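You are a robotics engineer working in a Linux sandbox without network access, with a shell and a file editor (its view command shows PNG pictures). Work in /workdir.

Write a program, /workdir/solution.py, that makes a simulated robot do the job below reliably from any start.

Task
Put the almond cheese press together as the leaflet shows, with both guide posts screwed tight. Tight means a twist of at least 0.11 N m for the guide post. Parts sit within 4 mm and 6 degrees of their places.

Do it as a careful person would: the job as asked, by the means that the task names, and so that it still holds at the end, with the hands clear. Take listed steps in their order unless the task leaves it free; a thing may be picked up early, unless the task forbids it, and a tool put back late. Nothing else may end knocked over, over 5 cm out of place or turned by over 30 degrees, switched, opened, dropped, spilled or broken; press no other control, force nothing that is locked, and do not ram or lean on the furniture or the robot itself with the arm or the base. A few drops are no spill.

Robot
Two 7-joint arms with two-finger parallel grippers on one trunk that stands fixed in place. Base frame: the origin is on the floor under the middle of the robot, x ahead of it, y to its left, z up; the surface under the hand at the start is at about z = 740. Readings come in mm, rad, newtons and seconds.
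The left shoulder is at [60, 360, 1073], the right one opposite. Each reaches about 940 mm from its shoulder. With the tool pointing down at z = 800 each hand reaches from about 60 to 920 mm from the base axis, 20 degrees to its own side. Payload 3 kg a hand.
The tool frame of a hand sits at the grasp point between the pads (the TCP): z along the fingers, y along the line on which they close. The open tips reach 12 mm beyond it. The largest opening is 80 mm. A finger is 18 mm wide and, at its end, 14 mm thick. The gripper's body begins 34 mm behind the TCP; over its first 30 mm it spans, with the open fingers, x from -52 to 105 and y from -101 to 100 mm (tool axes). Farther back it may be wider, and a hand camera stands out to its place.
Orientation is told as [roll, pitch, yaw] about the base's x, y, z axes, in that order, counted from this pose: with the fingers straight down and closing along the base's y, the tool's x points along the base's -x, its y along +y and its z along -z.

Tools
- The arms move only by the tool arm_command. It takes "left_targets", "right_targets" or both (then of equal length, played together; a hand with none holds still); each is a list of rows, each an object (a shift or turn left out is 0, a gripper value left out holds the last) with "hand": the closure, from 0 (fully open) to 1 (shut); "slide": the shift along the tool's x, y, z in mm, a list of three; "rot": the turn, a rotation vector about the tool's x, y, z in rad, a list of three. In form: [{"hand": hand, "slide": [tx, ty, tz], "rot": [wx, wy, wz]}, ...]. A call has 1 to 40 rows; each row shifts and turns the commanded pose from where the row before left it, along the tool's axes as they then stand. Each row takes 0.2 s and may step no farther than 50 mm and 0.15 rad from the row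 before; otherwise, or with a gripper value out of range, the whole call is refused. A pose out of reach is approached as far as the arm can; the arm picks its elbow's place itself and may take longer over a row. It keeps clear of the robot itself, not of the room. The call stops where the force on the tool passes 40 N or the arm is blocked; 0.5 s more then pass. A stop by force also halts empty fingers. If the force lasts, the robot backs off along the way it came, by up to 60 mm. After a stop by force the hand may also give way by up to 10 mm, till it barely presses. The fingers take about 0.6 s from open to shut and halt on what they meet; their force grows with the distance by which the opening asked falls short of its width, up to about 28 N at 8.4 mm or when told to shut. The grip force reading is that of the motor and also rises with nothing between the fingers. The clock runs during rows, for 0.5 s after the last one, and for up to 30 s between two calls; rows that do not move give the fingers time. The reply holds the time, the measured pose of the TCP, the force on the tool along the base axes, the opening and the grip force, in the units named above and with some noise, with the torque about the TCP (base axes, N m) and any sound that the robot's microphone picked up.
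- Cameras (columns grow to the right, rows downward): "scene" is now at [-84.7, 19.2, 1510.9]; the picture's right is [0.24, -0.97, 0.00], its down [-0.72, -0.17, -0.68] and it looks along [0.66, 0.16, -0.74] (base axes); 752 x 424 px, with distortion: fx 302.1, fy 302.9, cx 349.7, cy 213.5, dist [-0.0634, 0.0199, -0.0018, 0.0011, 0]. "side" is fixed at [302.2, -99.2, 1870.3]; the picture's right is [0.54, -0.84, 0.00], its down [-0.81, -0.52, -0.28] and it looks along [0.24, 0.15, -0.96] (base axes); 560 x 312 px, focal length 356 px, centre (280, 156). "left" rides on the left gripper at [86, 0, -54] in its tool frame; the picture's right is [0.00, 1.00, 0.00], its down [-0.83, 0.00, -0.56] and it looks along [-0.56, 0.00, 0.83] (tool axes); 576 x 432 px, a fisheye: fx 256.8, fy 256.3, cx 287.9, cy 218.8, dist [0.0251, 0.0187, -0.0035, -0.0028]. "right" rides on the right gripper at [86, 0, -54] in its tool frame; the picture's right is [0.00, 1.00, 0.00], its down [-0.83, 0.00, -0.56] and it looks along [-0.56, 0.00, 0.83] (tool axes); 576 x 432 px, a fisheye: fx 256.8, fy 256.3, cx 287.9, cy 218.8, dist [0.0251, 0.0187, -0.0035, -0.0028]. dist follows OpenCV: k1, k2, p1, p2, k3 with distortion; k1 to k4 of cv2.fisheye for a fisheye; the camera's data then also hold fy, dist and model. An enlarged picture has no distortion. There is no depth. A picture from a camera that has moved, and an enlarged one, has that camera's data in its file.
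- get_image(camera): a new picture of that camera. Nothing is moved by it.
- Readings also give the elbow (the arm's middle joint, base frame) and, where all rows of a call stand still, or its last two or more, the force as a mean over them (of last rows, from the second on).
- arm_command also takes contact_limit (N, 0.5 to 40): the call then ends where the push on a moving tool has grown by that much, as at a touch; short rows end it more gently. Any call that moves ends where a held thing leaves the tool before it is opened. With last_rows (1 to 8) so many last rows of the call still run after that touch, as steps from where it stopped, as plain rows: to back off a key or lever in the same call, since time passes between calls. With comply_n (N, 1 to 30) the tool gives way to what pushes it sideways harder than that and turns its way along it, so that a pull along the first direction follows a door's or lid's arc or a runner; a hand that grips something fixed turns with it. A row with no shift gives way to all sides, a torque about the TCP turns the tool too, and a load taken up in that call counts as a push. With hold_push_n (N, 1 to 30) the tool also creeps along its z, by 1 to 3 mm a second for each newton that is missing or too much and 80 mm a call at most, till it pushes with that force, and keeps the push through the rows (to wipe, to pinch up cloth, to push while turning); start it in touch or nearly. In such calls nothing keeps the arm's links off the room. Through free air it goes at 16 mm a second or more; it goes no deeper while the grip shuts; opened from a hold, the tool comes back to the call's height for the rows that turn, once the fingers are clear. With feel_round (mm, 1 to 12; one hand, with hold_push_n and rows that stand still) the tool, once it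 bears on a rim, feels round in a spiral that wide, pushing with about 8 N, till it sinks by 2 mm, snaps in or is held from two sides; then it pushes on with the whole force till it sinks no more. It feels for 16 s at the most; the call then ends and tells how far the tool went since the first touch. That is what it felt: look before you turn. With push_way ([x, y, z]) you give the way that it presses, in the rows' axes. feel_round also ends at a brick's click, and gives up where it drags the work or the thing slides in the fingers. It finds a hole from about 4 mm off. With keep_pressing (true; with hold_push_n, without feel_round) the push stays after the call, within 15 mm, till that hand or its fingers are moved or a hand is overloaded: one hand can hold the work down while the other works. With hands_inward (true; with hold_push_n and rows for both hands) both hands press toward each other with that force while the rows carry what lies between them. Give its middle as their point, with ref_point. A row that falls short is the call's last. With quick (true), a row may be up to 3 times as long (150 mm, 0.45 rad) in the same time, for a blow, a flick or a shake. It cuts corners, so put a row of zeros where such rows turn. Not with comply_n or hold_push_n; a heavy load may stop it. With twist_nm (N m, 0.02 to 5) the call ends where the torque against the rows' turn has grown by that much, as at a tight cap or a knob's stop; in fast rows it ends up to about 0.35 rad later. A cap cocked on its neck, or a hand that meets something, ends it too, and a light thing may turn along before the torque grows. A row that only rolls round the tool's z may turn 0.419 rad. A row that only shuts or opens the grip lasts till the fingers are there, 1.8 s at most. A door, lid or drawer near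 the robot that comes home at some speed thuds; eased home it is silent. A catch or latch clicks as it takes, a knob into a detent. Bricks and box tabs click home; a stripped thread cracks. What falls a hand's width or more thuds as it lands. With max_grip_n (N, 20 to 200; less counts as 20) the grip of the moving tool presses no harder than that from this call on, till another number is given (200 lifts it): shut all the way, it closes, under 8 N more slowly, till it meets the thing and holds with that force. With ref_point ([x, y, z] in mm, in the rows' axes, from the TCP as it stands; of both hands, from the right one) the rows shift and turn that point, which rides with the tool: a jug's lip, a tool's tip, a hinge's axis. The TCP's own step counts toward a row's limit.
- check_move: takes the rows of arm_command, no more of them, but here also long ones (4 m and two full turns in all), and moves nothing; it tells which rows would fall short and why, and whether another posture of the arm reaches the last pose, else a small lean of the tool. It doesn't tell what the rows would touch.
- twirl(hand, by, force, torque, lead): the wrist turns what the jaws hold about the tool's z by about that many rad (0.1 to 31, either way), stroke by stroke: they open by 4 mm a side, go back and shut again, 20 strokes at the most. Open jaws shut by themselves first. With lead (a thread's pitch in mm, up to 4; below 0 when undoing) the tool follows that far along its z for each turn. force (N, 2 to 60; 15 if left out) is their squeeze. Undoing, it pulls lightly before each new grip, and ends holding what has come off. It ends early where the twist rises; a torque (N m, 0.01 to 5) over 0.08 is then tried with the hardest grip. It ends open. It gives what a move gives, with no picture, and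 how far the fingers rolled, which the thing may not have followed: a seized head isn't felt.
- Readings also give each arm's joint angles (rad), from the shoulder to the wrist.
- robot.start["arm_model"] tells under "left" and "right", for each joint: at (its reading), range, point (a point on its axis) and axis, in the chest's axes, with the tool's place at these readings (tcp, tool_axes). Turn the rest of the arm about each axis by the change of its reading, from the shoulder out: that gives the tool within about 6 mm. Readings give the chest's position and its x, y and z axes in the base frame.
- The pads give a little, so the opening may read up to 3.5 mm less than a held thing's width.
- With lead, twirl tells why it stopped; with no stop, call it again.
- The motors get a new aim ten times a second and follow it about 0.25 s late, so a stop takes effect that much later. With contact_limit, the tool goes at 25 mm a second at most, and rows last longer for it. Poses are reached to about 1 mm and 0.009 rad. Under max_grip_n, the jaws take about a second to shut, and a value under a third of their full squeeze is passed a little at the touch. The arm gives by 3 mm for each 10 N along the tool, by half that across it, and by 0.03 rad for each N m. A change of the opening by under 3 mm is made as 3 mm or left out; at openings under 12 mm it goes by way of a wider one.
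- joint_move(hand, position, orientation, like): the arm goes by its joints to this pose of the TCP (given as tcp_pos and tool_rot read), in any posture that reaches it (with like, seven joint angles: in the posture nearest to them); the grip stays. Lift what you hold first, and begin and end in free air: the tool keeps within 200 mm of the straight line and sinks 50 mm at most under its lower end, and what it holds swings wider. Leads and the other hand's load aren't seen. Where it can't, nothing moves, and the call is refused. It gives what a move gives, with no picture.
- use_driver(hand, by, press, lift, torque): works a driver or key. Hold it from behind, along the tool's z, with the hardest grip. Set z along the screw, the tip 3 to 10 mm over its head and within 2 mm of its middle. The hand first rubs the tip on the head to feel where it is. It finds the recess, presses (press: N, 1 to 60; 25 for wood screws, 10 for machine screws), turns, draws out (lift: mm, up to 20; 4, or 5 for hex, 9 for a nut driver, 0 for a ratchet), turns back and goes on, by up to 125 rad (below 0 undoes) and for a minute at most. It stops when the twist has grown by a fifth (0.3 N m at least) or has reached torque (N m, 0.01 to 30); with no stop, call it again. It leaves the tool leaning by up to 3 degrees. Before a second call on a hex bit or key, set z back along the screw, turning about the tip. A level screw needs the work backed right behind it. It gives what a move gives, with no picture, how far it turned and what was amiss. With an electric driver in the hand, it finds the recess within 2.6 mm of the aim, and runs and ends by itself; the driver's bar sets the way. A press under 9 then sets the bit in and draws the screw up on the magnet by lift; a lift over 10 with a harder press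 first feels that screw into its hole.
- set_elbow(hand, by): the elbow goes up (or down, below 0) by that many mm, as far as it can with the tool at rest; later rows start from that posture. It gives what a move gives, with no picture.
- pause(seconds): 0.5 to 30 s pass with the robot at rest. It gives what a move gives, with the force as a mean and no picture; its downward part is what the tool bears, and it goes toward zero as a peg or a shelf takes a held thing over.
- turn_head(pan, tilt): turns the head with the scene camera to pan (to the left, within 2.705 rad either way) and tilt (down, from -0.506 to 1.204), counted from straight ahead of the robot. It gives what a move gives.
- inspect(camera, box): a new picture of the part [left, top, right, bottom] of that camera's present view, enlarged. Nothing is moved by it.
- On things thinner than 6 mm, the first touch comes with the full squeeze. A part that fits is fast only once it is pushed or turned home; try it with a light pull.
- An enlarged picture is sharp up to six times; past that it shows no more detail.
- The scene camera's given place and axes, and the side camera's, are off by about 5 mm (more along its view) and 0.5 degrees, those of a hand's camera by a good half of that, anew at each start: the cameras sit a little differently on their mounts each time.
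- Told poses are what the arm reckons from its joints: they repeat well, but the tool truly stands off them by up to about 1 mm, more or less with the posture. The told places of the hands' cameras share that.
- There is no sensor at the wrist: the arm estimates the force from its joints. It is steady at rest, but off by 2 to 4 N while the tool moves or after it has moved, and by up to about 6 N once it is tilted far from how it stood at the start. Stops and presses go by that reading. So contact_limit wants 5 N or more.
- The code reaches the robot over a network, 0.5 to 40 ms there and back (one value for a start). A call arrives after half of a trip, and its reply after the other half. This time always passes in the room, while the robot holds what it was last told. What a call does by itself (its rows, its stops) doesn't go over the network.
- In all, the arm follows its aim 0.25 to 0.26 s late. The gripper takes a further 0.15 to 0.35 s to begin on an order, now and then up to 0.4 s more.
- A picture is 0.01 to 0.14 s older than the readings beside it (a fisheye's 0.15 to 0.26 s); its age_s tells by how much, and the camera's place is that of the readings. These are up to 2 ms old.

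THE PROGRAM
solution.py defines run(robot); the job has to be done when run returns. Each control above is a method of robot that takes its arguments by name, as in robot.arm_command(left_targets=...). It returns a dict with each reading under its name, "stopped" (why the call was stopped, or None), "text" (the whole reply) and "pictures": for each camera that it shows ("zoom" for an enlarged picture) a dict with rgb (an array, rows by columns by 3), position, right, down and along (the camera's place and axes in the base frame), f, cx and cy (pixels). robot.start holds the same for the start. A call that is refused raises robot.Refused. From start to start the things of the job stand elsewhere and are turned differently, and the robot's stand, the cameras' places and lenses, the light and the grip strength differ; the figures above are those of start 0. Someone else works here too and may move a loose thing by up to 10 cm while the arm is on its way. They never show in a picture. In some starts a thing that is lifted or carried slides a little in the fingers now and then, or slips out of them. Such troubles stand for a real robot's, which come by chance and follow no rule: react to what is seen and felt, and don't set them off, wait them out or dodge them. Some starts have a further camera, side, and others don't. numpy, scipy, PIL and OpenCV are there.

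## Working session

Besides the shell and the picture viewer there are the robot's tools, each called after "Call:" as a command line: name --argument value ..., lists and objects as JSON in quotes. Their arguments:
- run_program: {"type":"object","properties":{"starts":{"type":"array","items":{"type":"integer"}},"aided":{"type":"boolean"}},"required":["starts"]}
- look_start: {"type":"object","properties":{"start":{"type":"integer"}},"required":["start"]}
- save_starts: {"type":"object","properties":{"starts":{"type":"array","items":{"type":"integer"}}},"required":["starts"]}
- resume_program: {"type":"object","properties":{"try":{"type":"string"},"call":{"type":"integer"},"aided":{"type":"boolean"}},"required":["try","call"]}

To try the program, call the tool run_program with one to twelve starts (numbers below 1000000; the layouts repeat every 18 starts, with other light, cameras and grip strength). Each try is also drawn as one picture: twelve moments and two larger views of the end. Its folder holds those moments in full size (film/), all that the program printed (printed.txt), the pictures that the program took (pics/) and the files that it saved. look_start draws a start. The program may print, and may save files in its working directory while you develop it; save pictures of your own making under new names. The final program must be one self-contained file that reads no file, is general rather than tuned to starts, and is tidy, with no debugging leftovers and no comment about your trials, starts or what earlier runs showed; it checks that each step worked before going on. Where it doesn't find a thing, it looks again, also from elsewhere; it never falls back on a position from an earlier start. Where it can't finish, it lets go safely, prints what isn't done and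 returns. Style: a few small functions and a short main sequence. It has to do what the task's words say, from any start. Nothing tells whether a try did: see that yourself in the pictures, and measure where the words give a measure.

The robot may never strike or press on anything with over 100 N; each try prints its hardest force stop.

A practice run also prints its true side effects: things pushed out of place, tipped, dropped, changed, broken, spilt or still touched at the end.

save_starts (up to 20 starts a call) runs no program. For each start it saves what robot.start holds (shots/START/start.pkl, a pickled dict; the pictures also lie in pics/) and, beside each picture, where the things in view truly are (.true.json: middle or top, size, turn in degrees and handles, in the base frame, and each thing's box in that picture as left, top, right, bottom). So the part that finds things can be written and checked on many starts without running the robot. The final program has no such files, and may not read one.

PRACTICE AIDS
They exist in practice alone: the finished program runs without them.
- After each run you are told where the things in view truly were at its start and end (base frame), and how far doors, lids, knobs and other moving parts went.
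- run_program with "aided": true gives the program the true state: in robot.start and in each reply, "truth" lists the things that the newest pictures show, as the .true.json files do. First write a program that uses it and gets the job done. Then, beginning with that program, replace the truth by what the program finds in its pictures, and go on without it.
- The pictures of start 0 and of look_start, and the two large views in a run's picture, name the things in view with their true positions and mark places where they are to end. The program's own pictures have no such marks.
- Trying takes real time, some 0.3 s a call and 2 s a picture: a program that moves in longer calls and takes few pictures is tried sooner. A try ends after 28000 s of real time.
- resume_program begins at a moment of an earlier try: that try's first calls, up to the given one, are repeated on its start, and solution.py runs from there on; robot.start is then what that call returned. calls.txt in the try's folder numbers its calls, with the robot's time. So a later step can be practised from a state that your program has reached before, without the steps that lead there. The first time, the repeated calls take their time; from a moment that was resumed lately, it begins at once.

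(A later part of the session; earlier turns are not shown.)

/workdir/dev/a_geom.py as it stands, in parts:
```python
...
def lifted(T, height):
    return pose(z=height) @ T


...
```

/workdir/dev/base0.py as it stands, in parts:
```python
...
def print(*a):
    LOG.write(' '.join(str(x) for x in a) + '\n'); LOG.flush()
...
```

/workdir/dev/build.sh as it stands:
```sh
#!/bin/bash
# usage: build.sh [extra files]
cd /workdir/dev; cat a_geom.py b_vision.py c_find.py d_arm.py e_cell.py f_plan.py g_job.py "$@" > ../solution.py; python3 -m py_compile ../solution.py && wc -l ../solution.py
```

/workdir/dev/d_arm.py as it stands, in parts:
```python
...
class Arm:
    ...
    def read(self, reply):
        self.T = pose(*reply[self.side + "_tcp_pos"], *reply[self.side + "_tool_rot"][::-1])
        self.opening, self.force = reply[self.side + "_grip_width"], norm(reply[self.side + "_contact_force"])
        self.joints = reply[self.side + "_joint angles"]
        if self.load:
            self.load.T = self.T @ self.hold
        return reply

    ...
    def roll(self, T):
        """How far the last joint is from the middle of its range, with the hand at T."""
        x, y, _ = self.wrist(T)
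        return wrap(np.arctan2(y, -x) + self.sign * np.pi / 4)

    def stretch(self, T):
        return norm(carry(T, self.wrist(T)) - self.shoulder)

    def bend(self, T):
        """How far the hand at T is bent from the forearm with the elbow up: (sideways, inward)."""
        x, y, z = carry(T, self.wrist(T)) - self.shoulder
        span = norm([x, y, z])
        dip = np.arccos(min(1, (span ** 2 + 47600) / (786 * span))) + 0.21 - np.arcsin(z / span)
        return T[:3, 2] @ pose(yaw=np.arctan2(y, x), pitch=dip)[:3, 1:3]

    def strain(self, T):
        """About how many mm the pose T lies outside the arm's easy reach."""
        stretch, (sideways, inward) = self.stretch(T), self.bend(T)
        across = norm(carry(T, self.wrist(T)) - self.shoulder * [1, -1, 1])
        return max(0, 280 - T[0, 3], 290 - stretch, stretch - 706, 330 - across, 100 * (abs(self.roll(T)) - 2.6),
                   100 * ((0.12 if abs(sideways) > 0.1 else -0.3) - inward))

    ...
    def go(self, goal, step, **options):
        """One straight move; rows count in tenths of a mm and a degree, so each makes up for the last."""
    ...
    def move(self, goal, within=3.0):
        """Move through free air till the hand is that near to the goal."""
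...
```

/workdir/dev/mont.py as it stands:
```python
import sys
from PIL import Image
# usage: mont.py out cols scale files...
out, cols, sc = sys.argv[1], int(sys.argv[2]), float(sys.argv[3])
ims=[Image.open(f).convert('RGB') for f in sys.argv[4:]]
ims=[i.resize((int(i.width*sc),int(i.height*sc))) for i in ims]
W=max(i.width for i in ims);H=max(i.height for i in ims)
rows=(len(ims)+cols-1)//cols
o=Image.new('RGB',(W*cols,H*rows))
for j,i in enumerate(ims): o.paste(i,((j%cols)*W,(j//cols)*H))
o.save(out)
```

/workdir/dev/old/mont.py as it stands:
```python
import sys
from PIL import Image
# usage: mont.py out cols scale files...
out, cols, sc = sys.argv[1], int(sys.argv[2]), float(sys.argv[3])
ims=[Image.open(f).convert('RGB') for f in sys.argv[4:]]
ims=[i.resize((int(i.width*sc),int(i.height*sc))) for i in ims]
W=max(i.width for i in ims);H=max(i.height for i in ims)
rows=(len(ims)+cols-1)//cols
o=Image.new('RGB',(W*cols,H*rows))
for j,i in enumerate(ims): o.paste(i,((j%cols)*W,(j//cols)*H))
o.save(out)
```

Call:
run_program --starts '[212,213,214,215,216,217,218,219,220,221,222,223]' --aided false

```text
start 212: the program ran to its end; ended at 1226 s after 704 calls; force stops 0; side effects: none; picture: runs/030_start212/film.png
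truly, at the start (base frame, mm): press base middle [703.0, 168.0, 759.0], turned -91.0 degrees; drip tray middle [570.0, 399.0, 752.0], turned 101.0 degrees; cheese mould middle [532.0, 11.0, 767.0], turned -30.0 degrees; follower middle [432.0, -2.0, 777.0], turned 106.0 degrees; iron weight middle [785.0, -162.0, 755.0], turned 98.0 degrees; cheese mould middle [662.0, -95.0, 767.0], turned -62.0 degrees; follower middle [600.0, -237.0, 777.0], turned 14.0 degrees; iron weight middle [911.0, -208.0, 755.0], turned -125.0 degrees; pressing board middle [826.0, 91.0, 761.0], turned -95.0 degrees; tie bar middle [499.0, 201.0, 748.0], turned -31.0 degrees; guide post middle [798.0, 442.0, 838.0], turned -65.0 degrees; guide post middle [826.0, 384.0, 838.0], turned -65.0 degrees; carrying knob middle [683.0, 580.0, 792.0], turned -90.0 degrees; teal stick lid middle [600.0, 680.0, 804.0], turned 0.0 degrees; yellow stick lid middle [643.0, 680.0, 804.0], turned 0.0 degrees; peg block middle [812.0, 413.0, 754.0], turned -65.0 degrees
truly, at the end (base frame, mm): press base middle [700.0, 168.0, 759.0], turned -92.0 degrees; drip tray middle [701.0, 168.0, 778.0], turned 88.0 degrees; cheese mould middle [700.0, 130.0, 797.0], turned -33.0 degrees; follower middle [701.0, 206.0, 811.0], turned 133.0 degrees; iron weight middle [700.0, 121.0, 880.0], turned 126.0 degrees; cheese mould middle [702.0, 205.0, 797.0], turned -50.0 degrees; follower middle [700.0, 131.0, 811.0], turned -158.0 degrees; iron weight middle [703.0, 216.0, 880.0], turned -119.0 degrees; pressing board middle [701.0, 168.0, 870.0], turned -92.0 degrees; tie bar middle [700.0, 167.0, 924.0], turned -92.0 degrees; guide post middle [697.0, 68.0, 851.0], turned -107.0 degrees; guide post middle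 [704.0, 268.0, 851.0], turned -62.0 degrees; teal stick lid middle [600.0, 680.0, 804.0], turned 0.0 degrees; yellow stick lid middle [643.0, 680.0, 804.0], turned 0.0 degrees
Setback: the left hand was stopped: stopped in row 5 (left hand): the held thing left the tool; the commanded pose is now the measured one.
Setback: the right hand was stopped: stopped in row 6 (right hand): the held thing left the tool; the commanded pose is now the measured one.
Setback: the left hand was stopped: stopped in row 9 (left hand): the held thing left the tool; the commanded pose is now the measured one.
The press is together.

start 213: the program ran to its end; ended at 980 s after 524 calls; force stops 0; side effects: none; picture: runs/030_start213/film.png
truly, at the start (base frame, mm): press base middle [700.0, 162.0, 759.0], turned -94.0 degrees; drip tray middle [562.0, 421.0, 752.0], turned 38.0 degrees; cheese mould middle [708.0, -77.0, 767.0], turned -151.0 degrees; follower middle [545.0, -117.0, 777.0], turned 74.0 degrees; iron weight middle [824.0, -214.0, 755.0], turned 42.0 degrees; cheese mould middle [579.0, -13.0, 767.0], turned -10.0 degrees; follower middle [650.0, -258.0, 777.0], turned -67.0 degrees; iron weight middle [816.0, -77.0, 755.0], turned -43.0 degrees; pressing board middle [810.0, 119.0, 761.0], turned -91.0 degrees; tie bar middle [487.0, 153.0, 748.0], turned -107.0 degrees; guide post middle [783.0, 421.0, 838.0], turned -97.0 degrees; guide post middle [776.0, 357.0, 838.0], turned -97.0 degrees; peg block middle [780.0, 389.0, 754.0], turned -97.0 degrees; carrying knob middle [683.0, 580.0, 792.0], turned -90.0 degrees; cheese press leaflet middle [969.0, 143.0, 873.0], turned -89.0 degrees
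truly, at the end (base frame, mm): press base middle [697.0, 162.0, 759.0], turned -95.0 degrees; drip tray middle [697.0, 162.0, 778.0], turned -95.0 degrees; cheese mould middle [700.0, 199.0, 797.0], turned -36.0 degrees; follower middle [700.0, 199.0, 811.0], turned 100.0 degrees; iron weight middle [701.0, 208.0, 880.0], turned 53.0 degrees; cheese mould middle [695.0, 123.0, 797.0], turned 16.0 degrees; follower middle [696.0, 123.0, 811.0], turned 18.0 degrees; iron weight middle [693.0, 114.0, 880.0], turned -18.0 degrees; pressing board middle [697.0, 161.0, 870.0], turned -95.0 degrees; tie bar middle [696.0, 161.0, 924.0], turned -95.0 degrees; guide post middle [688.0, 62.0, 851.0], turned -125.0 degrees; guide post middle [705.0, 262.0, 851.0], turned -81.0 degrees; teal stick lid middle [601.0, 680.0, 804.0], turned 0.0 degrees; yellow stick lid middle [643.0, 680.0, 804.0], turned 0.0 degrees
The press is together.

start 214: the program ran to its end; ended at 1125 s after 545 calls; force stops 0; side effects: none; picture: runs/030_start214/film.png
truly, at the start (base frame, mm): press base middle [658.0, 206.0, 759.0], turned -94.0 degrees; drip tray middle [407.0, 390.0, 752.0], turned -98.0 degrees; cheese mould middle [645.0, 11.0, 767.0], turned -53.0 degrees; follower middle [394.0, 76.0, 777.0], turned 148.0 degrees; iron weight middle [582.0, -226.0, 755.0], turned -26.0 degrees; cheese mould middle [869.0, -180.0, 767.0], turned 90.0 degrees; follower middle [827.0, -55.0, 777.0], turned 171.0 degrees; iron weight middle [694.0, -86.0, 755.0], turned -60.0 degrees; pressing board middle [789.0, 224.0, 761.0], turned -91.0 degrees; tie bar middle [421.0, 182.0, 748.0], turned 8.0 degrees; guide post middle [667.0, 501.0, 838.0], turned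 -115.0 degrees; guide post middle [640.0, 443.0, 838.0], turned -115.0 degrees; peg block middle [654.0, 472.0, 754.0], turned -115.0 degrees; carrying knob middle [633.0, 630.0, 792.0], turned -90.0 degrees; cheese press leaflet middle [931.0, 228.0, 873.0], turned -90.0 degrees; yellow stick lid middle [593.0, 730.0, 804.0], turned 0.0 degrees
truly, at the end (base frame, mm): press base middle [654.0, 204.0, 759.0], turned -92.0 degrees; drip tray middle [655.0, 204.0, 778.0], turned -93.0 degrees; cheese mould middle [654.0, 166.0, 797.0], turned 124.0 degrees; follower middle [658.0, 241.0, 811.0], turned 174.0 degrees; iron weight middle [658.0, 252.0, 880.0], turned -59.0 degrees; cheese mould middle [657.0, 241.0, 797.0], turned 177.0 degrees; follower middle [654.0, 166.0, 811.0], turned 109.0 degrees; iron weight middle [655.0, 156.0, 880.0], turned -47.0 degrees; pressing board middle [656.0, 204.0, 870.0], turned -92.0 degrees; tie bar middle [655.0, 204.0, 924.0], turned -93.0 degrees; guide post middle [650.0, 104.0, 851.0], turned -151.0 degrees; guide post middle [659.0, 304.0, 851.0], turned -77.0 degrees; teal stick lid middle [550.0, 730.0, 804.0], turned 0.0 degrees; yellow stick lid middle [593.0, 730.0, 804.0], turned 0.0 degrees; pink stick lid middle [636.0, 730.0, 804.0], turned 0.0 degrees; carrying knob middle [633.0, 630.0, 792.0], turned -90.0 degrees
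The press is together.

start 215: the program ran to its end; ended at 973 s after 545 calls; force stops 0; side effects: none; picture: runs/030_start215/film.png
truly, at the start (base frame, mm): press base middle [657.0, 163.0, 759.0], turned -92.0 degrees; drip tray middle [459.0, 384.0, 752.0], turned -122.0 degrees; cheese mould middle [702.0, -113.0, 767.0], turned -178.0 degrees; follower middle [665.0, -31.0, 777.0], turned 145.0 degrees; iron weight middle [640.0, -218.0, 755.0], turned 101.0 degrees; cheese mould middle [510.0, -27.0, 767.0], turned -25.0 degrees; follower middle [524.0, -154.0, 777.0], turned 4.0 degrees; iron weight middle [821.0, -127.0, 755.0], turned -38.0 degrees; pressing board middle [773.0, 150.0, 761.0], turned -90.0 degrees; tie bar middle [422.0, 162.0, 748.0], turned 32.0 degrees; guide post middle [638.0, 457.0, 838.0], turned -82.0 degrees; guide post middle [647.0, 394.0, 838.0], turned -82.0 degrees; peg block middle [643.0, 425.0, 754.0], turned -82.0 degrees; carrying knob middle [633.0, 580.0, 792.0], turned -90.0 degrees; cheese press leaflet middle [923.0, 182.0, 873.0], turned -87.0 degrees
truly, at the end (base frame, mm): press base middle [652.0, 161.0, 759.0], turned -95.0 degrees; drip tray middle [652.0, 161.0, 778.0], turned -95.0 degrees; cheese mould middle [654.0, 198.0, 797.0], turned -108.0 degrees; follower middle [655.0, 198.0, 811.0], turned 140.0 degrees; iron weight middle [656.0, 208.0, 880.0], turned -143.0 degrees; cheese mould middle [649.0, 123.0, 797.0], turned 0.0 degrees; follower middle [649.0, 123.0, 811.0], turned -16.0 degrees; iron weight middle [649.0, 113.0, 880.0], turned 17.0 degrees; pressing board middle [652.0, 161.0, 870.0], turned -94.0 degrees; tie bar middle [652.0, 161.0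, 924.0], turned 86.0 degrees; guide post middle [644.0, 61.0, 851.0], turned -121.0 degrees; guide post middle [659.0, 261.0, 851.0], turned -77.0 degrees; teal stick lid middle [550.0, 680.0, 804.0], turned 0.0 degrees; yellow stick lid middle [593.0, 680.0, 804.0], turned 0.0 degrees; pink stick lid middle [636.0, 680.0, 804.0], turned 0.0 degrees; carrying knob middle [633.0, 580.0, 792.0], turned -90.0 degrees
Setback: the board is not where it was.
The press is together.

start 216: the program ran to its end; ended at 1376 s after 848 calls; force stops 0; side effects: none; picture: runs/030_start216/film.png
truly, at the start (base frame, mm): press base middle [638.0, 63.0, 759.0], turned -77.0 degrees; drip tray middle [464.0, 455.0, 752.0], turned -114.0 degrees; cheese mould middle [604.0, -254.0, 767.0], turned -11.0 degrees; follower middle [527.0, -139.0, 777.0], turned 106.0 degrees; iron weight middle [752.0, -122.0, 755.0], turned -111.0 degrees; cheese mould middle [738.0, -231.0, 767.0], turned 41.0 degrees; follower middle [457.0, -13.0, 777.0], turned -167.0 degrees; iron weight middle [863.0, -240.0, 755.0], turned 145.0 degrees; pressing board middle [771.0, 67.0, 761.0], turned -88.0 degrees; tie bar middle [454.0, 147.0, 748.0], turned -109.0 degrees; guide post middle [626.0, 397.0, 838.0], turned -89.0 degrees; guide post middle [626.0, 333.0, 838.0], turned -89.0 degrees; peg block middle [626.0, 365.0, 754.0], turned -89.0 degrees
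truly, at the end (base frame, mm): press base middle [635.0, 64.0, 759.0], turned -78.0 degrees; drip tray middle [636.0, 63.0, 778.0], turned -78.0 degrees; cheese mould middle [628.0, 99.0, 797.0], turned -14.0 degrees; follower middle [645.0, 26.0, 811.0], turned 103.0 degrees; iron weight middle [645.0, 18.0, 880.0], turned -99.0 degrees; cheese mould middle [645.0, 26.0, 797.0], turned 39.0 degrees; follower middle [629.0, 99.0, 811.0], turned -126.0 degrees; iron weight middle [625.0, 112.0, 880.0], turned -135.0 degrees; pressing board middle [635.0, 64.0, 870.0], turned -78.0 degrees; tie bar middle [636.0, 64.0, 924.0], turned -78.0 degrees; guide post middle [656.0, -34.0, 851.0], turned -120.0 degrees; guide post middle [615.0, 162.0, 851.0], turned -89.0 degrees; teal stick lid middle [550.0, 630.0, 804.0], turned 0.0 degrees; yellow stick lid middle [593.0, 630.0, 804.0], turned 0.0 degrees; pink stick lid middle [636.0, 630.0, 804.0], turned 0.0 degrees
Setback: the right hand was stopped: stopped in row 8 (right hand): the held thing left the tool; the commanded pose is now the measured one.
Setback: the fingers did not close on the weight.
Setback: the fingers did not close on the weight.
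Setback: the fingers did not close on the weight.
Setback: the fingers did not close on the weight.
Setback: the fingers did not close on the weight.
Setback: the fingers did not close on the weight.
The press is together.

start 217: the program ran to its end; ended at 1061 s after 578 calls; force stops 0; side effects: none; picture: runs/030_start217/film.png
truly, at the start (base frame, mm): press base middle [654.0, 125.0, 759.0], turned -85.0 degrees; drip tray middle [450.0, 379.0, 752.0], turned 0.0 degrees; cheese mould middle [438.0, -95.0, 767.0], turned 31.0 degrees; follower middle [926.0, -193.0, 777.0], turned -93.0 degrees; iron weight middle [490.0, 7.0, 755.0], turned 155.0 degrees; cheese mould middle [606.0, -78.0, 767.0], turned -162.0 degrees; follower middle [701.0, -225.0, 777.0], turned 148.0 degrees; iron weight middle [719.0, -67.0, 755.0], turned 102.0 degrees; pressing board middle [775.0, 147.0, 761.0], turned -90.0 degrees; tie bar middle [479.0, 175.0, 748.0], turned -59.0 degrees; guide post middle [685.0, 428.0, 838.0], turned -80.0 degrees; guide post middle [696.0, 365.0, 838.0], turned -80.0 degrees; peg block middle [690.0, 397.0, 754.0], turned -80.0 degrees; carrying knob middle [633.0, 580.0, 792.0], turned -90.0 degrees; cheese press leaflet middle [920.0, 139.0, 873.0], turned -89.0 degrees
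truly, at the end (base frame, mm): press base middle [651.0, 125.0, 759.0], turned -87.0 degrees; drip tray middle [651.0, 124.0, 778.0], turned -87.0 degrees; cheese mould middle [648.0, 163.0, 797.0], turned 65.0 degrees; follower middle [653.0, 87.0, 811.0], turned -14.0 degrees; iron weight middle [648.0, 173.0, 880.0], turned -156.0 degrees; cheese mould middle [654.0, 86.0, 797.0], turned -173.0 degrees; follower middle [647.0, 163.0, 811.0], turned 131.0 degrees; iron weight middle [655.0, 78.0, 880.0], turned 105.0 degrees; pressing board middle [651.0, 125.0, 870.0], turned -86.0 degrees; tie bar middle [651.0, 125.0, 924.0], turned -87.0 degrees; guide post middle [657.0, 25.0, 851.0], turned -113.0 degrees; guide post middle [645.0, 225.0, 851.0], turned -85.0 degrees; teal stick lid middle [551.0, 680.0, 804.0], turned 0.0 degrees; yellow stick lid middle [593.0, 680.0, 804.0], turned 0.0 degrees; pink stick lid middle [636.0, 680.0, 804.0], turned 0.0 degrees; carrying knob middle [633.0, 580.0, 792.0], turned -90.0 degrees
Setback: the left hand was stopped: stopped in row 4 (left hand): the held thing left the tool; the commanded pose is now the measured one.
The press is together.

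start 218: the program ran to its end; ended at 962 s after 512 calls; force stops 0; side effects: none; picture: runs/030_start218/film.png
truly, at the start (base frame, mm): press base middle [696.0, 92.0, 759.0], turned -87.0 degrees; drip tray middle [613.0, 336.0, 752.0], turned 91.0 degrees; cheese mould middle [545.0, 104.0, 767.0], turned -144.0 degrees; follower middle [552.0, -264.0, 777.0], turned 117.0 degrees; iron weight middle [830.0, -104.0, 755.0], turned -99.0 degrees; cheese mould middle [722.0, -127.0, 767.0], turned -141.0 degrees; follower middle [606.0, -141.0, 777.0], turned -95.0 degrees; iron weight middle [763.0, -220.0, 755.0], turned -128.0 degrees; pressing board middle [831.0, 122.0, 761.0], turned -92.0 degrees; tie bar middle [475.0, -74.0, 748.0], turned 111.0 degrees; guide post middle [755.0, 355.0, 838.0], turned -58.0 degrees; guide post middle [789.0, 301.0, 838.0], turned -58.0 degrees; peg block middle [772.0, 328.0, 754.0], turned -58.0 degrees; cheese press leaflet middle [977.0, 108.0, 873.0], turned -89.0 degrees
truly, at the end (base frame, mm): press base middle [695.0, 93.0, 759.0], turned -87.0 degrees; drip tray middle [696.0, 93.0, 778.0], turned 93.0 degrees; cheese mould middle [697.0, 55.0, 797.0], turned -172.0 degrees; follower middle [697.0, 54.0, 811.0], turned 119.0 degrees; iron weight middle [699.0, 45.0, 880.0], turned -172.0 degrees; cheese mould middle [694.0, 130.0, 797.0], turned -155.0 degrees; follower middle [694.0, 130.0, 811.0], turned -63.0 degrees; iron weight middle [694.0, 141.0, 880.0], turned -141.0 degrees; pressing board middle [697.0, 93.0, 870.0], turned 93.0 degrees; tie bar middle [696.0, 94.0, 924.0], turned 93.0 degrees; guide post middle [700.0, -7.0, 851.0], turned -85.0 degrees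; guide post middle [690.0, 193.0, 851.0], turned -72.0 degrees; teal stick lid middle [601.0, 630.0, 804.0], turned 0.0 degrees; yellow stick lid middle [643.0, 630.0, 804.0], turned 0.0 degrees
The press is together.

start 219: the program ran to its end; ended at 1064 s after 610 calls; force stops 0; side effects: none; picture: runs/030_start219/film.png
truly, at the start (base frame, mm): press base middle [663.0, 57.0, 759.0], turned -87.0 degrees; drip tray middle [568.0, 300.0, 752.0], turned -10.0 degrees; cheese mould middle [437.0, -118.0, 767.0], turned -42.0 degrees; follower middle [460.0, 73.0, 777.0], turned -166.0 degrees; iron weight middle [554.0, -297.0, 755.0], turned -86.0 degrees; cheese mould middle [592.0, -162.0, 767.0], turned 83.0 degrees; follower middle [885.0, -248.0, 777.0], turned 155.0 degrees; iron weight middle [738.0, -182.0, 755.0], turned -160.0 degrees; pressing board middle [774.0, 55.0, 761.0], turned -87.0 degrees; tie bar middle [544.0, 18.0, 748.0], turned 90.0 degrees; guide post middle [750.0, 329.0, 838.0], turned -81.0 degrees; guide post middle [761.0, 266.0, 838.0], turned -81.0 degrees; carrying knob middle [633.0, 480.0, 792.0], turned -90.0 degrees; peg block middle [755.0, 297.0, 754.0], turned -81.0 degrees; teal stick lid middle [550.0, 580.0, 804.0], turned 0.0 degrees; yellow stick lid middle [593.0, 580.0, 804.0], turned 0.0 degrees
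truly, at the end (base frame, mm): press base middle [662.0, 57.0, 759.0], turned -88.0 degrees; drip tray middle [663.0, 57.0, 778.0], turned -88.0 degrees; cheese mould middle [660.0, 94.0, 797.0], turned -46.0 degrees; follower middle [661.0, 95.0, 811.0], turned -148.0 degrees; iron weight middle [665.0, 10.0, 880.0], turned -39.0 degrees; cheese mould middle [664.0, 19.0, 797.0], turned 56.0 degrees; follower middle [665.0, 19.0, 811.0], turned 99.0 degrees; iron weight middle [661.0, 105.0, 880.0], turned 81.0 degrees; pressing board middle [663.0, 57.0, 870.0], turned 92.0 degrees; tie bar middle [662.0, 57.0, 924.0], turned 92.0 degrees; guide post middle [666.0, -42.0, 851.0], turned -102.0 degrees; guide post middle [659.0, 157.0, 851.0], turned -88.0 degrees; teal stick lid middle [550.0, 580.0, 804.0], turned 0.0 degrees; yellow stick lid middle [593.0, 580.0, 804.0], turned 0.0 degrees; pink stick lid middle [636.0, 580.0, 804.0], turned 0.0 degrees
Setback: the bar is not where it was.
Setback: the left hand was stopped: stopped in row 4 (left hand): the held thing left the tool; the commanded pose is now the measured one.
The press is together.

start 220: the program ran to its end; ended at 883 s after 498 calls; force stops 0; side effects: none; picture: runs/030_start220/film.png
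truly, at the start (base frame, mm): press base middle [666.0, 174.0, 759.0], turned -95.0 degrees; drip tray middle [474.0, 454.0, 752.0], turned -64.0 degrees; cheese mould middle [619.0, -160.0, 767.0], turned -107.0 degrees; follower middle [766.0, -209.0, 777.0], turned 34.0 degrees; iron weight middle [438.0, 6.0, 755.0], turned -90.0 degrees; cheese mould middle [617.0, -9.0, 767.0], turned 100.0 degrees; follower middle [520.0, -24.0, 777.0], turned -44.0 degrees; iron weight middle [764.0, -60.0, 755.0], turned 62.0 degrees; pressing board middle [773.0, 150.0, 761.0], turned -90.0 degrees; tie bar middle [446.0, 147.0, 748.0], turned -17.0 degrees; guide post middle [696.0, 452.0, 838.0], turned -91.0 degrees; guide post middle [695.0, 388.0, 838.0], turned -91.0 degrees; peg block middle [696.0, 420.0, 754.0], turned -91.0 degrees; carrying knob middle [633.0, 580.0, 792.0], turned -90.0 degrees; teal stick lid middle [551.0, 680.0, 804.0], turned 0.0 degrees; yellow stick lid middle [593.0, 680.0, 804.0], turned 0.0 degrees
truly, at the end (base frame, mm): press base middle [664.0, 174.0, 759.0], turned -94.0 degrees; drip tray middle [664.0, 174.0, 778.0], turned -94.0 degrees; cheese mould middle [666.0, 213.0, 797.0], turned -81.0 degrees; follower middle [661.0, 137.0, 811.0], turned 30.0 degrees; iron weight middle [667.0, 221.0, 880.0], turned -94.0 degrees; cheese mould middle [662.0, 136.0, 797.0], turned -159.0 degrees; follower middle [667.0, 213.0, 811.0], turned -17.0 degrees; iron weight middle [661.0, 125.0, 880.0], turned 87.0 degrees; pressing board middle [664.0, 173.0, 870.0], turned 86.0 degrees; tie bar middle [664.0, 174.0, 924.0], turned -94.0 degrees; guide post middle [657.0, 74.0, 851.0], turned -121.0 degrees; guide post middle [671.0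, 273.0, 851.0], turned -78.0 degrees; teal stick lid middle [551.0, 680.0, 804.0], turned 0.0 degrees; yellow stick lid middle [593.0, 680.0, 804.0], turned 0.0 degrees; pink stick lid middle [636.0, 680.0, 804.0], turned 0.0 degrees; carrying knob middle [633.0, 580.0, 792.0], turned -90.0 degrees
The press is together.

start 221: the program ran to its end; ended at 1051 s after 568 calls; force stops 0; side effects: none; picture: runs/030_start221/film.png
truly, at the start (base frame, mm): press base middle [649.0, 36.0, 759.0], turned -88.0 degrees; drip tray middle [563.0, 334.0, 752.0], turned 104.0 degrees; cheese mould middle [419.0, -1.0, 767.0], turned -36.0 degrees; follower middle [425.0, -86.0, 777.0], turned -2.0 degrees; iron weight middle [618.0, -144.0, 755.0], turned 50.0 degrees; cheese mould middle [495.0, -197.0, 767.0], turned -31.0 degrees; follower middle [647.0, -358.0, 777.0], turned -137.0 degrees; iron weight middle [773.0, -248.0, 755.0], turned -49.0 degrees; pressing board middle [766.0, -15.0, 761.0], turned -89.0 degrees; tie bar middle [527.0, 47.0, 748.0], turned -93.0 degrees; guide post middle [765.0, 324.0, 838.0], turned -103.0 degrees; guide post middle [750.0, 261.0, 838.0], turned -103.0 degrees; peg block middle [758.0, 292.0, 754.0], turned -103.0 degrees; carrying knob middle [633.0, 480.0, 792.0], turned -90.0 degrees; yellow stick lid middle [593.0, 580.0, 804.0], turned 0.0 degrees; teal stick lid middle [550.0, 580.0, 804.0], turned 0.0 degrees
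truly, at the end (base frame, mm): press base middle [648.0, 36.0, 759.0], turned -88.0 degrees; drip tray middle [647.0, 36.0, 778.0], turned 92.0 degrees; cheese mould middle [648.0, -1.0, 797.0], turned -79.0 degrees; follower middle [645.0, 74.0, 811.0], turned 30.0 degrees; iron weight middle [645.0, 84.0, 880.0], turned 38.0 degrees; cheese mould middle [646.0, 74.0, 797.0], turned 2.0 degrees; follower middle [648.0, -2.0, 811.0], turned -124.0 degrees; iron weight middle [649.0, -11.0, 880.0], turned -16.0 degrees; pressing board middle [647.0, 36.0, 870.0], turned 92.0 degrees; tie bar middle [648.0, 36.0, 924.0], turned -87.0 degrees; guide post middle [652.0, -64.0, 851.0], turned -145.0 degrees; guide post middle [643.0, 136.0, 851.0], turned -102.0 degrees; teal stick lid middle [550.0, 580.0, 804.0], turned 0.0 degrees; yellow stick lid middle [593.0, 580.0, 804.0], turned 0.0 degrees; pink stick lid middle [636.0, 580.0, 804.0], turned 0.0 degrees
Setback: the fingers did not close on the follower.
The press is together.

start 222: the program ran to its end; ended at 1042 s after 563 calls; force stops 0; side effects: none; picture: runs/030_start222/film.png
truly, at the start (base frame, mm): press base middle [716.0, 55.0, 759.0], turned -89.0 degrees; drip tray middle [480.0, 116.0, 752.0], turned 91.0 degrees; cheese mould middle [679.0, -167.0, 767.0], turned -158.0 degrees; follower middle [899.0, -308.0, 777.0], turned 0.0 degrees; iron weight middle [801.0, -187.0, 755.0], turned -118.0 degrees; cheese mould middle [475.0, -114.0, 767.0], turned -1.0 degrees; follower middle [674.0, -348.0, 777.0], turned 6.0 degrees; iron weight middle [778.0, -314.0, 755.0], turned 120.0 degrees; pressing board middle [823.0, 50.0, 761.0], turned -90.0 degrees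; tie bar middle [576.0, 73.0, 748.0], turned -97.0 degrees; guide post middle [743.0, 311.0, 838.0], turned -71.0 degrees; guide post middle [763.0, 251.0, 838.0], turned -71.0 degrees; peg block middle [753.0, 281.0, 754.0], turned -71.0 degrees
truly, at the end (base frame, mm): press base middle [715.0, 55.0, 759.0], turned -89.0 degrees; drip tray middle [715.0, 56.0, 778.0], turned 91.0 degrees; cheese mould middle [714.0, 94.0, 797.0], turned -172.0 degrees; follower middle [715.0, 95.0, 811.0], turned 31.0 degrees; iron weight middle [716.0, 7.0, 880.0], turned -87.0 degrees; cheese mould middle [716.0, 17.0, 797.0], turned -15.0 degrees; follower middle [716.0, 17.0, 811.0], turned 23.0 degrees; iron weight middle [715.0, 102.0, 880.0], turned 121.0 degrees; pressing board middle [715.0, 54.0, 870.0], turned -89.0 degrees; tie bar middle [715.0, 55.0, 924.0], turned -89.0 degrees; guide post middle [716.0, -45.0, 851.0], turned -88.0 degrees; guide post middle [713.0, 155.0, 851.0], turned -70.0 degrees; teal stick lid middle [600.0, 580.0, 804.0], turned 0.0 degrees; yellow stick lid middle [643.0, 580.0, 804.0], turned 0.0 degrees
Setback: the post is not seen in its place.
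The press is together.

start 223: the program ran to its end; ended at 1056 s after 593 calls; force stops 0; side effects: none; picture: runs/030_start223/film.png
truly, at the start (base frame, mm): press base middle [766.0, 173.0, 759.0], turned -90.0 degrees; drip tray middle [567.0, 250.0, 752.0], turned -9.0 degrees; cheese mould middle [767.0, -30.0, 767.0], turned -98.0 degrees; follower middle [910.0, -116.0, 777.0], turned -2.0 degrees; iron weight middle [806.0, -198.0, 755.0], turned -34.0 degrees; cheese mould middle [693.0, -121.0, 767.0], turned -21.0 degrees; follower middle [498.0, -196.0, 777.0], turned 104.0 degrees; iron weight middle [707.0, -233.0, 755.0], turned -1.0 degrees; pressing board middle [875.0, 187.0, 761.0], turned -91.0 degrees; tie bar middle [572.0, 42.0, 748.0], turned 70.0 degrees; guide post middle [785.0, 429.0, 838.0], turned -101.0 degrees; guide post middle [772.0, 366.0, 838.0], turned -101.0 degrees
truly, at the end (base frame, mm): press base middle [765.0, 172.0, 759.0], turned -91.0 degrees; drip tray middle [766.0, 172.0, 778.0], turned -91.0 degrees; cheese mould middle [766.0, 134.0, 797.0], turned -84.0 degrees; follower middle [765.0, 210.0, 811.0], turned 117.0 degrees; iron weight middle [765.0, 125.0, 880.0], turned 160.0 degrees; cheese mould middle [765.0, 210.0, 797.0], turned 67.0 degrees; follower middle [767.0, 134.0, 811.0], turned 58.0 degrees; iron weight middle [765.0, 221.0, 880.0], turned 28.0 degrees; pressing board middle [765.0, 173.0, 870.0], turned 89.0 degrees; tie bar middle [765.0, 173.0, 924.0], turned 89.0 degrees; guide post middle [764.0, 72.0, 851.0], turned -121.0 degrees; guide post middle [766.0, 272.0, 851.0], turned -76.0 degrees; teal stick lid middle [651.0, 680.0, 804.0], turned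 0.0 degrees
The press is together.
```

```bash
cd /workdir/runs/030_start216; ls pics/*.png | sed 's/pics.//; s/.png//' | awk -F_ '$1>=480' | tr '\n' ' '
```

```text
482_right 484_zoom 489_zoom 497_scene 498_zoom 499_zoom 503_zoom 506_zoom 509_zoom 512_zoom 515_zoom 518_zoom 525_right 527_zoom 536_right 538_zoom 546_scene 547_zoom 548_zoom 551_zoom 554_zoom 557_zoom 560_zoom 563_zoom 566_zoom 573_right 575_zoom 584_right 586_zoom 596_scene 597_zoom 598_zoom 602_zoom 605_zoom 608_zoom 611_zoom 614_zoom 617_zoom 624_right 626_zoom 635_right 637_zoom 647_scene 648_zoom 649_zoom 652_zoom 655_zoom 658_zoom 661_zoom 664_zoom 667_zoom 674_right 676_zoom 684_right 686_zoom 697_scene 698_zoom 699_zoom 703_zoom 706_zoom 709_zoom 712_zoom 715_zoom 718_zoom 725_right 727_zoom 735_right 737_zoom 748_scene 749_zoom 750_zoom 754_zoom 757_zoom 760_zoom 763_zoom 766_zoom 769_zoom 776_right 778_zoom 786_right 788_zoom 798_scene 799_zoom 800_zoom 804_zoom 807_zoom 810_zoom 813_zoom 816_zoom 819_zoom 826_right 828_zoom 836_right 838_zoom 844_zoom 850_zoom 857_zoom 862_right 864_zoom 869_right 871_zoom 877_zoom 881_zoom 888_zoom 891_scene 892_zoom 893_zoom 
```

View /workdir/runs/030_start216/film.png

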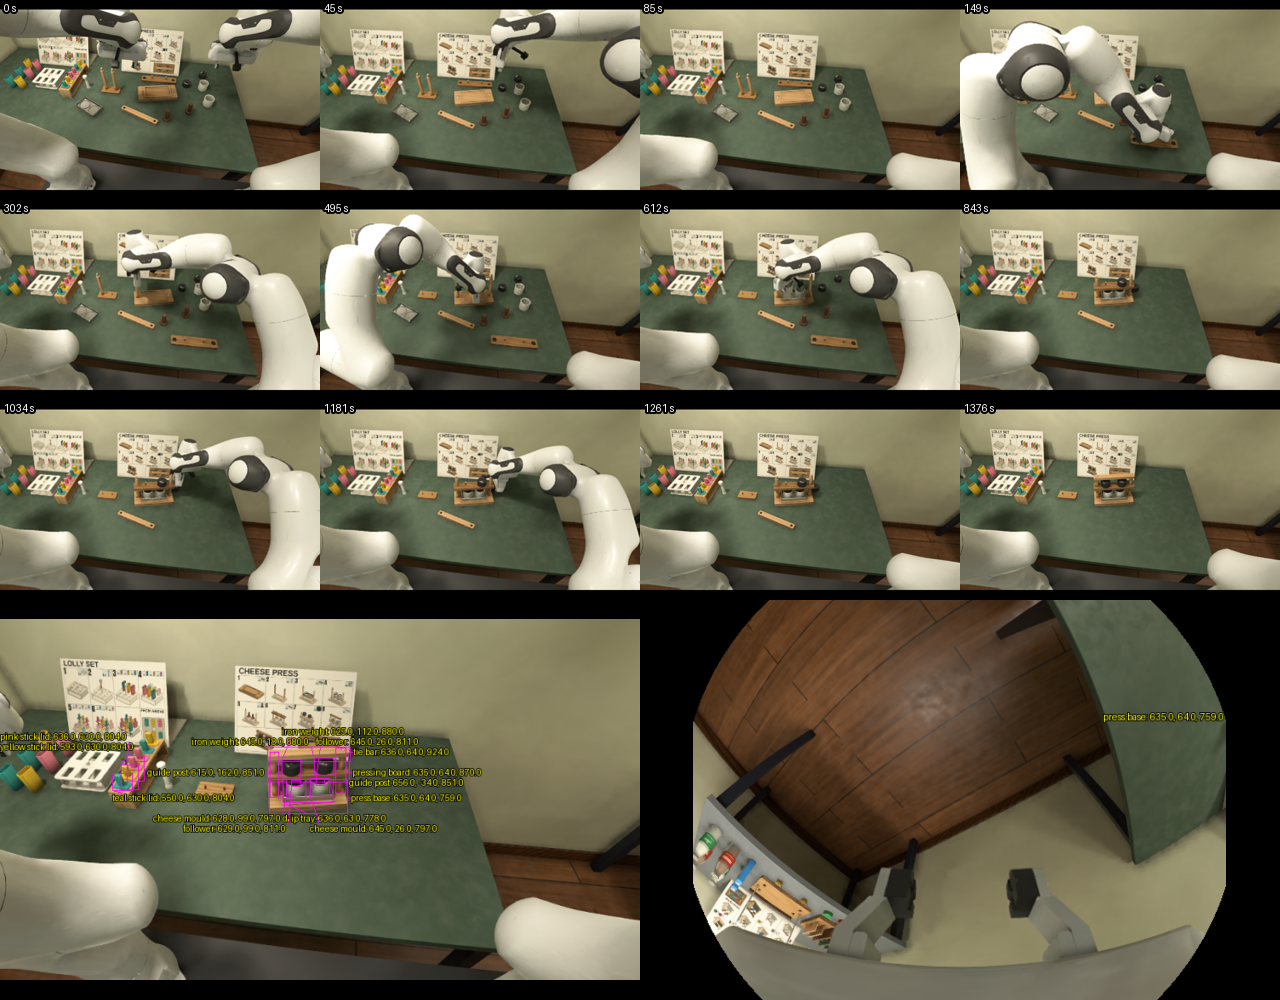

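```bash
cd /workdir/runs/030_start216/pics; python3 /workdir/dev/mont.py /tmp/m.png 4 0.6 503_zoom.png 509_zoom.png 536_right.png 538_zoom.png 551_zoom.png 557_zoom.png 584_right.png 586_zoom.png 635_right.png 637_zoom.png 836_right.png 838_zoom.png; awk '$1>=470 && $1<=560' ../calls.txt | tr '\n' ';' | sed 's/ s arm_command/ A/g; s/ s get_image/ IMG/g; s/ s inspect/ Z/g'
```

```text
470 856.7 A;471 856.7 Z;472 858.5 A;473 859.2 A;474 859.2 Z;475 861.0 A;476 861.6 A;477 861.6 Z;478 863.7 A;479 864.4 A;480 864.4 Z;481 876.7 A;482 878.9 A;483 880.4 A;484 883.0 A;485 883.8 A;486 884.5 A;487 884.5 IMG;488 886.1 A;489 886.1 Z;490 886.9 A;491 887.7 A;492 890.0 A;493 891.1 A;494 893.0 A;495 894.5 A;496 895.2 A;497 895.2 IMG;498 896.0 A;499 896.0 Z;500 896.7 A;501 901.5 A;502 902.1 A;503 903.2 A;504 903.9 A;505 909.3 A;506 910.4 s joint_move;507 910.4 IMG;508 910.4 Z;509 910.4 Z;510 916.4 A;511 917.1 A;512 917.1 Z;513 920.2 A;514 920.9 A;515 920.9 Z;516 922.8 A;517 923.5 A;518 923.5 Z;519 925.3 A;520 926.0 A;521 926.0 Z;522 927.9 A;523 928.6 A;524 928.6 Z;525 930.7 A;526 931.4 A;527 931.4 Z;528 943.7 A;529 946.2 A;530 951.5 A;531 954.0 A;532 954.7 A;533 955.4 A;534 955.4 IMG;535 956.9 A;536 956.9 Z;537 957.6 A;538 958.5 A;539 960.8 A;540 961.5 A;541 963.4 A;542 964.7 A;543 965.4 A;544 965.4 IMG;545 966.2 A;546 966.2 Z;547 967.0 A;548 971.7 A;549 972.4 A;550 973.4 A;551 974.2 A;552 975.2 A;553 980.3 A;554 981.0 A;555 982.1 s joint_move;556 982.1 IMG;557 982.2 Z;558 982.2 Z;559 988.0 A;560 988.7 A;
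```

View /tmp/m.png

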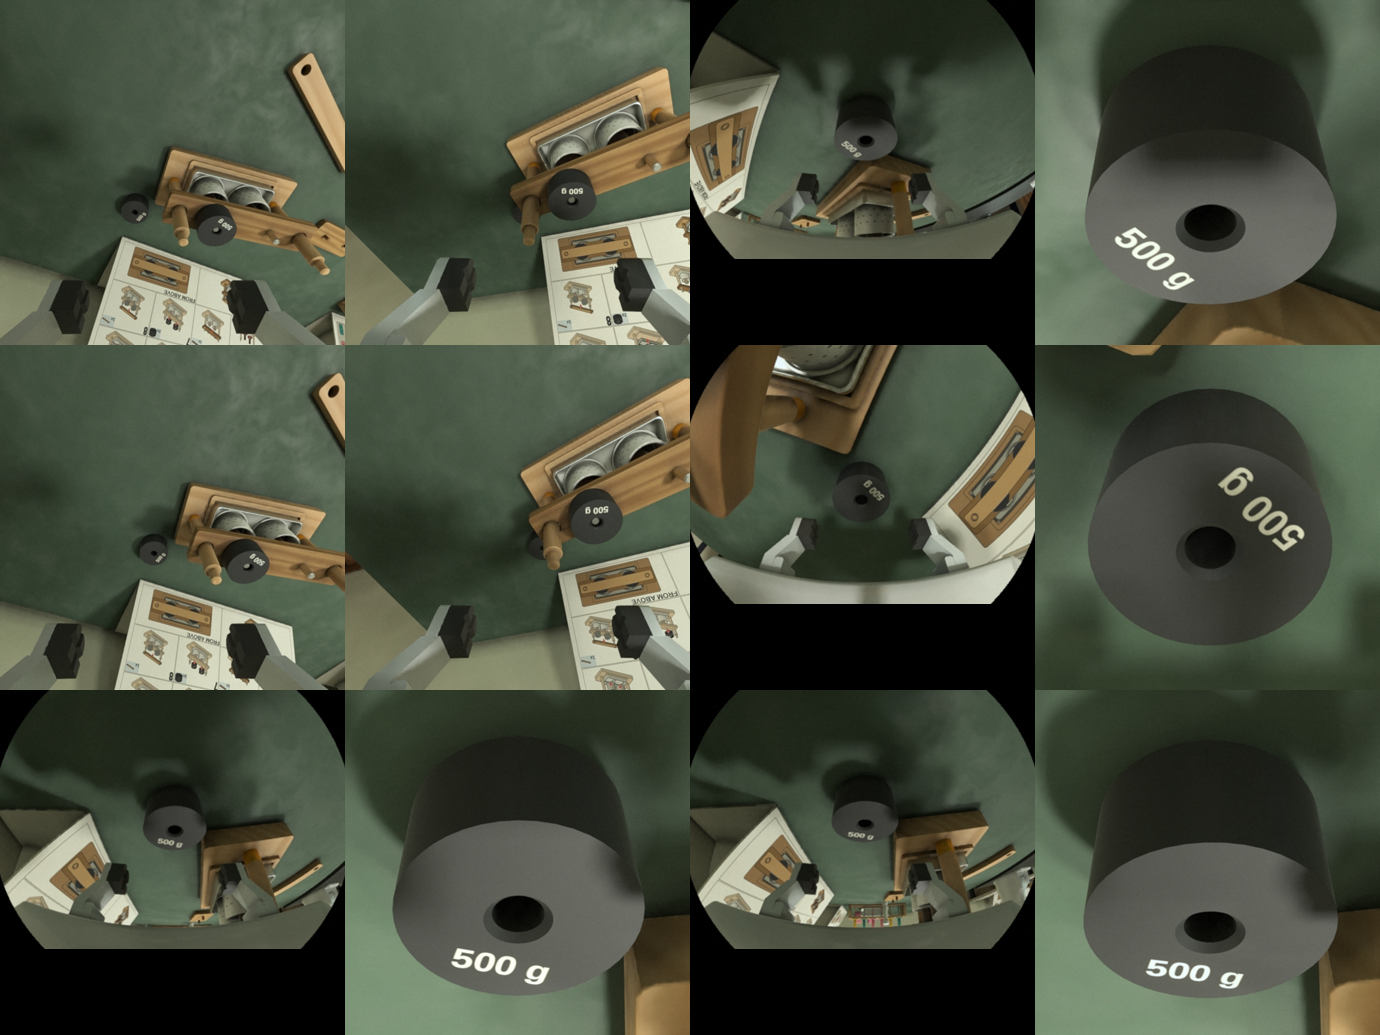

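```bash
cd /workdir/dev; cat > z_x.py <<'E'


def run(robot):
    robot.start['pictures'] = {s: robot.get_image(camera=s)['pictures'][s] for s in ('left', 'right', 'scene')}
    arm = Arm(robot, 'right')
    np.set_printoptions(precision=2, suppress=True, linewidth=200)
    def show(tag, stopped=None):
        r = robot.pause(seconds=0.5)
        print(tag, r['right_tcp_pos'], r['right_tool_rot'], 'F', r['right_contact_force'], 'M', r['right_torque'], 'q', r['right_joint angles'], 'elbow', r['right_elbow'], stopped)
    show('start')
    goal = lifted(arm.T, -60)
    print('strain', arm.strain(goal), 'stretch', arm.stretch(goal), 'bend', arm.bend(goal), 'roll', arm.roll(goal))
    show('lower', arm.go(goal, 3.0, contact_limit=7))
    print(goal[:3, 3])
    for c in ('scene', 'right'): robot.get_image(camera=c)
    robot.inspect(camera='scene', box=[330, 100, 530, 220])
    print([(q['name'], q['centre'], q['size']) for q in robot.get_image(camera='scene')['truth'] if 'weight' in q['name'] or 'leaflet' in q['name']])
    show('again', arm.go(goal, 3.0, contact_limit=7))
    arm.move(lifted(arm.T, 60))
E
./build.sh z_x.py
```

```text
1492 ../solution.py
```

Call:
resume_program --try "030_start216" --call 500 --aided true

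```text
start 216: the program ran to its end; ended at 907 s after 14 calls; force stops 0; side effects: none; picture: runs/031_start216/film.png
truly, at the start (base frame, mm): press base middle [638.0, 63.0, 759.0], turned -77.0 degrees; drip tray middle [464.0, 455.0, 752.0], turned -114.0 degrees; cheese mould middle [604.0, -254.0, 767.0], turned -11.0 degrees; follower middle [527.0, -139.0, 777.0], turned 106.0 degrees; iron weight middle [752.0, -122.0, 755.0], turned -111.0 degrees; cheese mould middle [738.0, -231.0, 767.0], turned 41.0 degrees; follower middle [457.0, -13.0, 777.0], turned -167.0 degrees; iron weight middle [863.0, -240.0, 755.0], turned 145.0 degrees; pressing board middle [771.0, 67.0, 761.0], turned -88.0 degrees; tie bar middle [454.0, 147.0, 748.0], turned -109.0 degrees; guide post middle [626.0, 397.0, 838.0], turned -89.0 degrees; guide post middle [626.0, 333.0, 838.0], turned -89.0 degrees; peg block middle [626.0, 365.0, 754.0], turned -89.0 degrees
truly, at the end (base frame, mm): press base middle [635.0, 64.0, 759.0], turned -78.0 degrees; drip tray middle [636.0, 63.0, 778.0], turned -78.0 degrees; cheese mould middle [628.0, 99.0, 797.0], turned -14.0 degrees; follower middle [645.0, 25.0, 811.0], turned 103.0 degrees; iron weight middle [645.0, 18.0, 880.0], turned -99.0 degrees; cheese mould middle [645.0, 26.0, 797.0], turned 39.0 degrees; follower middle [629.0, 99.0, 811.0], turned -126.0 degrees; iron weight middle [747.0, -73.0, 755.0], turned 169.0 degrees; pressing board middle [635.0, 64.0, 870.0], turned -78.0 degrees; tie bar middle [454.0, 147.0, 748.0], turned -109.0 degrees; guide post middle [655.0, -34.0, 851.0], turned -120.0 degrees; guide post middle [615.0, 162.0, 851.0], turned -90.0 degrees; cheese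 press leaflet middle [931.0, 144.0, 873.0], turned -89.0 degrees; teal stick lid middle [550.0, 630.0, 804.0], turned 0.0 degrees; yellow stick lid middle [593.0, 630.0, 804.0], turned 0.0 degrees; pink stick lid middle [636.0, 630.0, 804.0], turned 0.0 degrees
start [748.0, -72.1, 819.1] [-0.002, -0.152, 2.275] F [0.2, 0.5, -1.1] M [-0.02, 0.23, -0.26] q [0.173, 0.991, 0.29, 1.22, -0.117, 1.005, -1.869] elbow [359.1, -284.0, 1179.8] None
strain 0 stretch 675.7497511857428 bend [-0.14  0.8 ] roll 1.1498009456765228
lower [750.7, -71.7, 764.8] [-0.009, -0.15, 2.274] F [-0.5, 0.6, -0.1] M [0.08, 0.3, -0.25] q [0.185, 1.105, 0.278, 1.161, -0.129, 0.946, -1.876] elbow [368.1, -279.3, 1144.0] None
[748.  -72.1 759.4]
[('iron weight', [645.0, 18.0, 880.0], [54.0, 54.0, 31.0]), ('iron weight', [747.0, -73.0, 755.0], [54.0, 54.0, 31.0]), ('cheese press leaflet', [931.0, 144.0, 873.0], [420.0, 193.0, 265.0])]
again [751.0, -72.9, 764.9] [-0.012, -0.148, 2.276] F [0.5, 0.8, 0.4] M [0.02, 0.26, -0.2] q [0.202, 1.1, 0.246, 1.162, -0.098, 0.941, -1.894] elbow [367.0, -275.9, 1145.1] None
```

```bash
cd /workdir/dev; cat > z_x.py <<'E'


def run(robot):
    robot.start['pictures'] = {s: robot.get_image(camera=s)['pictures'][s] for s in ('left', 'right', 'scene')}
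    arm = Arm(robot, 'right')
    np.set_printoptions(precision=2, suppress=True, linewidth=200)
    def extra(r): return [l for l in r['text'].splitlines() if not l.startswith(('left_', 'right_', 't:', 'chest', 'head'))]
    goal = lifted(arm.T, -60)
    real = arm.command
    def spy(rows, **o):
        print('check', robot.check_move(right_targets=rows)['text'][:700])
        r = arm.read(robot.arm_command(right_targets=rows, **o))
        print(r['right_tcp_pos'], r['right_tool_rot'], r['right_contact_force'], r['stopped'], extra(r))
    arm.command = spy
    arm.go(goal, 3.0, contact_limit=7)
    arm.go(goal, 3.0)
    arm.command = real
    arm.move(lifted(arm.T, 60))
E
./build.sh z_x.py
```

```text
1491 ../solution.py
```

Call:
resume_program --try "030_start216" --call 500 --aided true

```text
start 216: the program ran to its end; ended at 904 s after 9 calls; force stops 0; side effects: none; picture: runs/032_start216/film.png
truly, at the start (base frame, mm): press base middle [638.0, 63.0, 759.0], turned -77.0 degrees; drip tray middle [464.0, 455.0, 752.0], turned -114.0 degrees; cheese mould middle [604.0, -254.0, 767.0], turned -11.0 degrees; follower middle [527.0, -139.0, 777.0], turned 106.0 degrees; iron weight middle [752.0, -122.0, 755.0], turned -111.0 degrees; cheese mould middle [738.0, -231.0, 767.0], turned 41.0 degrees; follower middle [457.0, -13.0, 777.0], turned -167.0 degrees; iron weight middle [863.0, -240.0, 755.0], turned 145.0 degrees; pressing board middle [771.0, 67.0, 761.0], turned -88.0 degrees; tie bar middle [454.0, 147.0, 748.0], turned -109.0 degrees; guide post middle [626.0, 397.0, 838.0], turned -89.0 degrees; guide post middle [626.0, 333.0, 838.0], turned -89.0 degrees; peg block middle [626.0, 365.0, 754.0], turned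 -89.0 degrees
truly, at the end (base frame, mm): press base middle [635.0, 64.0, 759.0], turned -78.0 degrees; drip tray middle [636.0, 63.0, 778.0], turned -78.0 degrees; cheese mould middle [628.0, 99.0, 797.0], turned -14.0 degrees; follower middle [645.0, 25.0, 811.0], turned 103.0 degrees; iron weight middle [645.0, 18.0, 880.0], turned -99.0 degrees; cheese mould middle [645.0, 26.0, 797.0], turned 38.0 degrees; follower middle [629.0, 99.0, 811.0], turned -126.0 degrees; iron weight middle [747.0, -73.0, 755.0], turned 169.0 degrees; pressing board middle [635.0, 64.0, 870.0], turned -78.0 degrees; tie bar middle [454.0, 147.0, 748.0], turned -109.0 degrees; guide post middle [655.0, -34.0, 851.0], turned -120.0 degrees; guide post middle [615.0, 162.0, 851.0], turned -90.0 degrees; cheese press leaflet middle [931.0, 144.0, 873.0], turned -89.0 degrees; teal stick lid middle [550.0, 630.0, 804.0], turned 0.0 degrees; yellow stick lid middle [593.0, 630.0, 804.0], turned 0.0 degrees; pink stick lid middle [636.0, 630.0, 804.0], turned 0.0 degrees
check every row is in reach
[750.5, -71.7, 764.8] [-0.008, -0.15, 2.274] [-0.2, 0.2, 0.3] None ["right joints allow a turn about the tool's z of: [4.363, -1.92]", 'the right forearm leant on something, up to 20 N']
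check every row is in reach
[751.1, -72.9, 764.9] [-0.012, -0.148, 2.278] [0.0, 0.8, -0.2] None ["right joints allow a turn about the tool's z of: [4.363, -1.92]", 'the right forearm leant on something, up to 40 N', 'hardest press of base, trunk or arm so far: 40 N']
```

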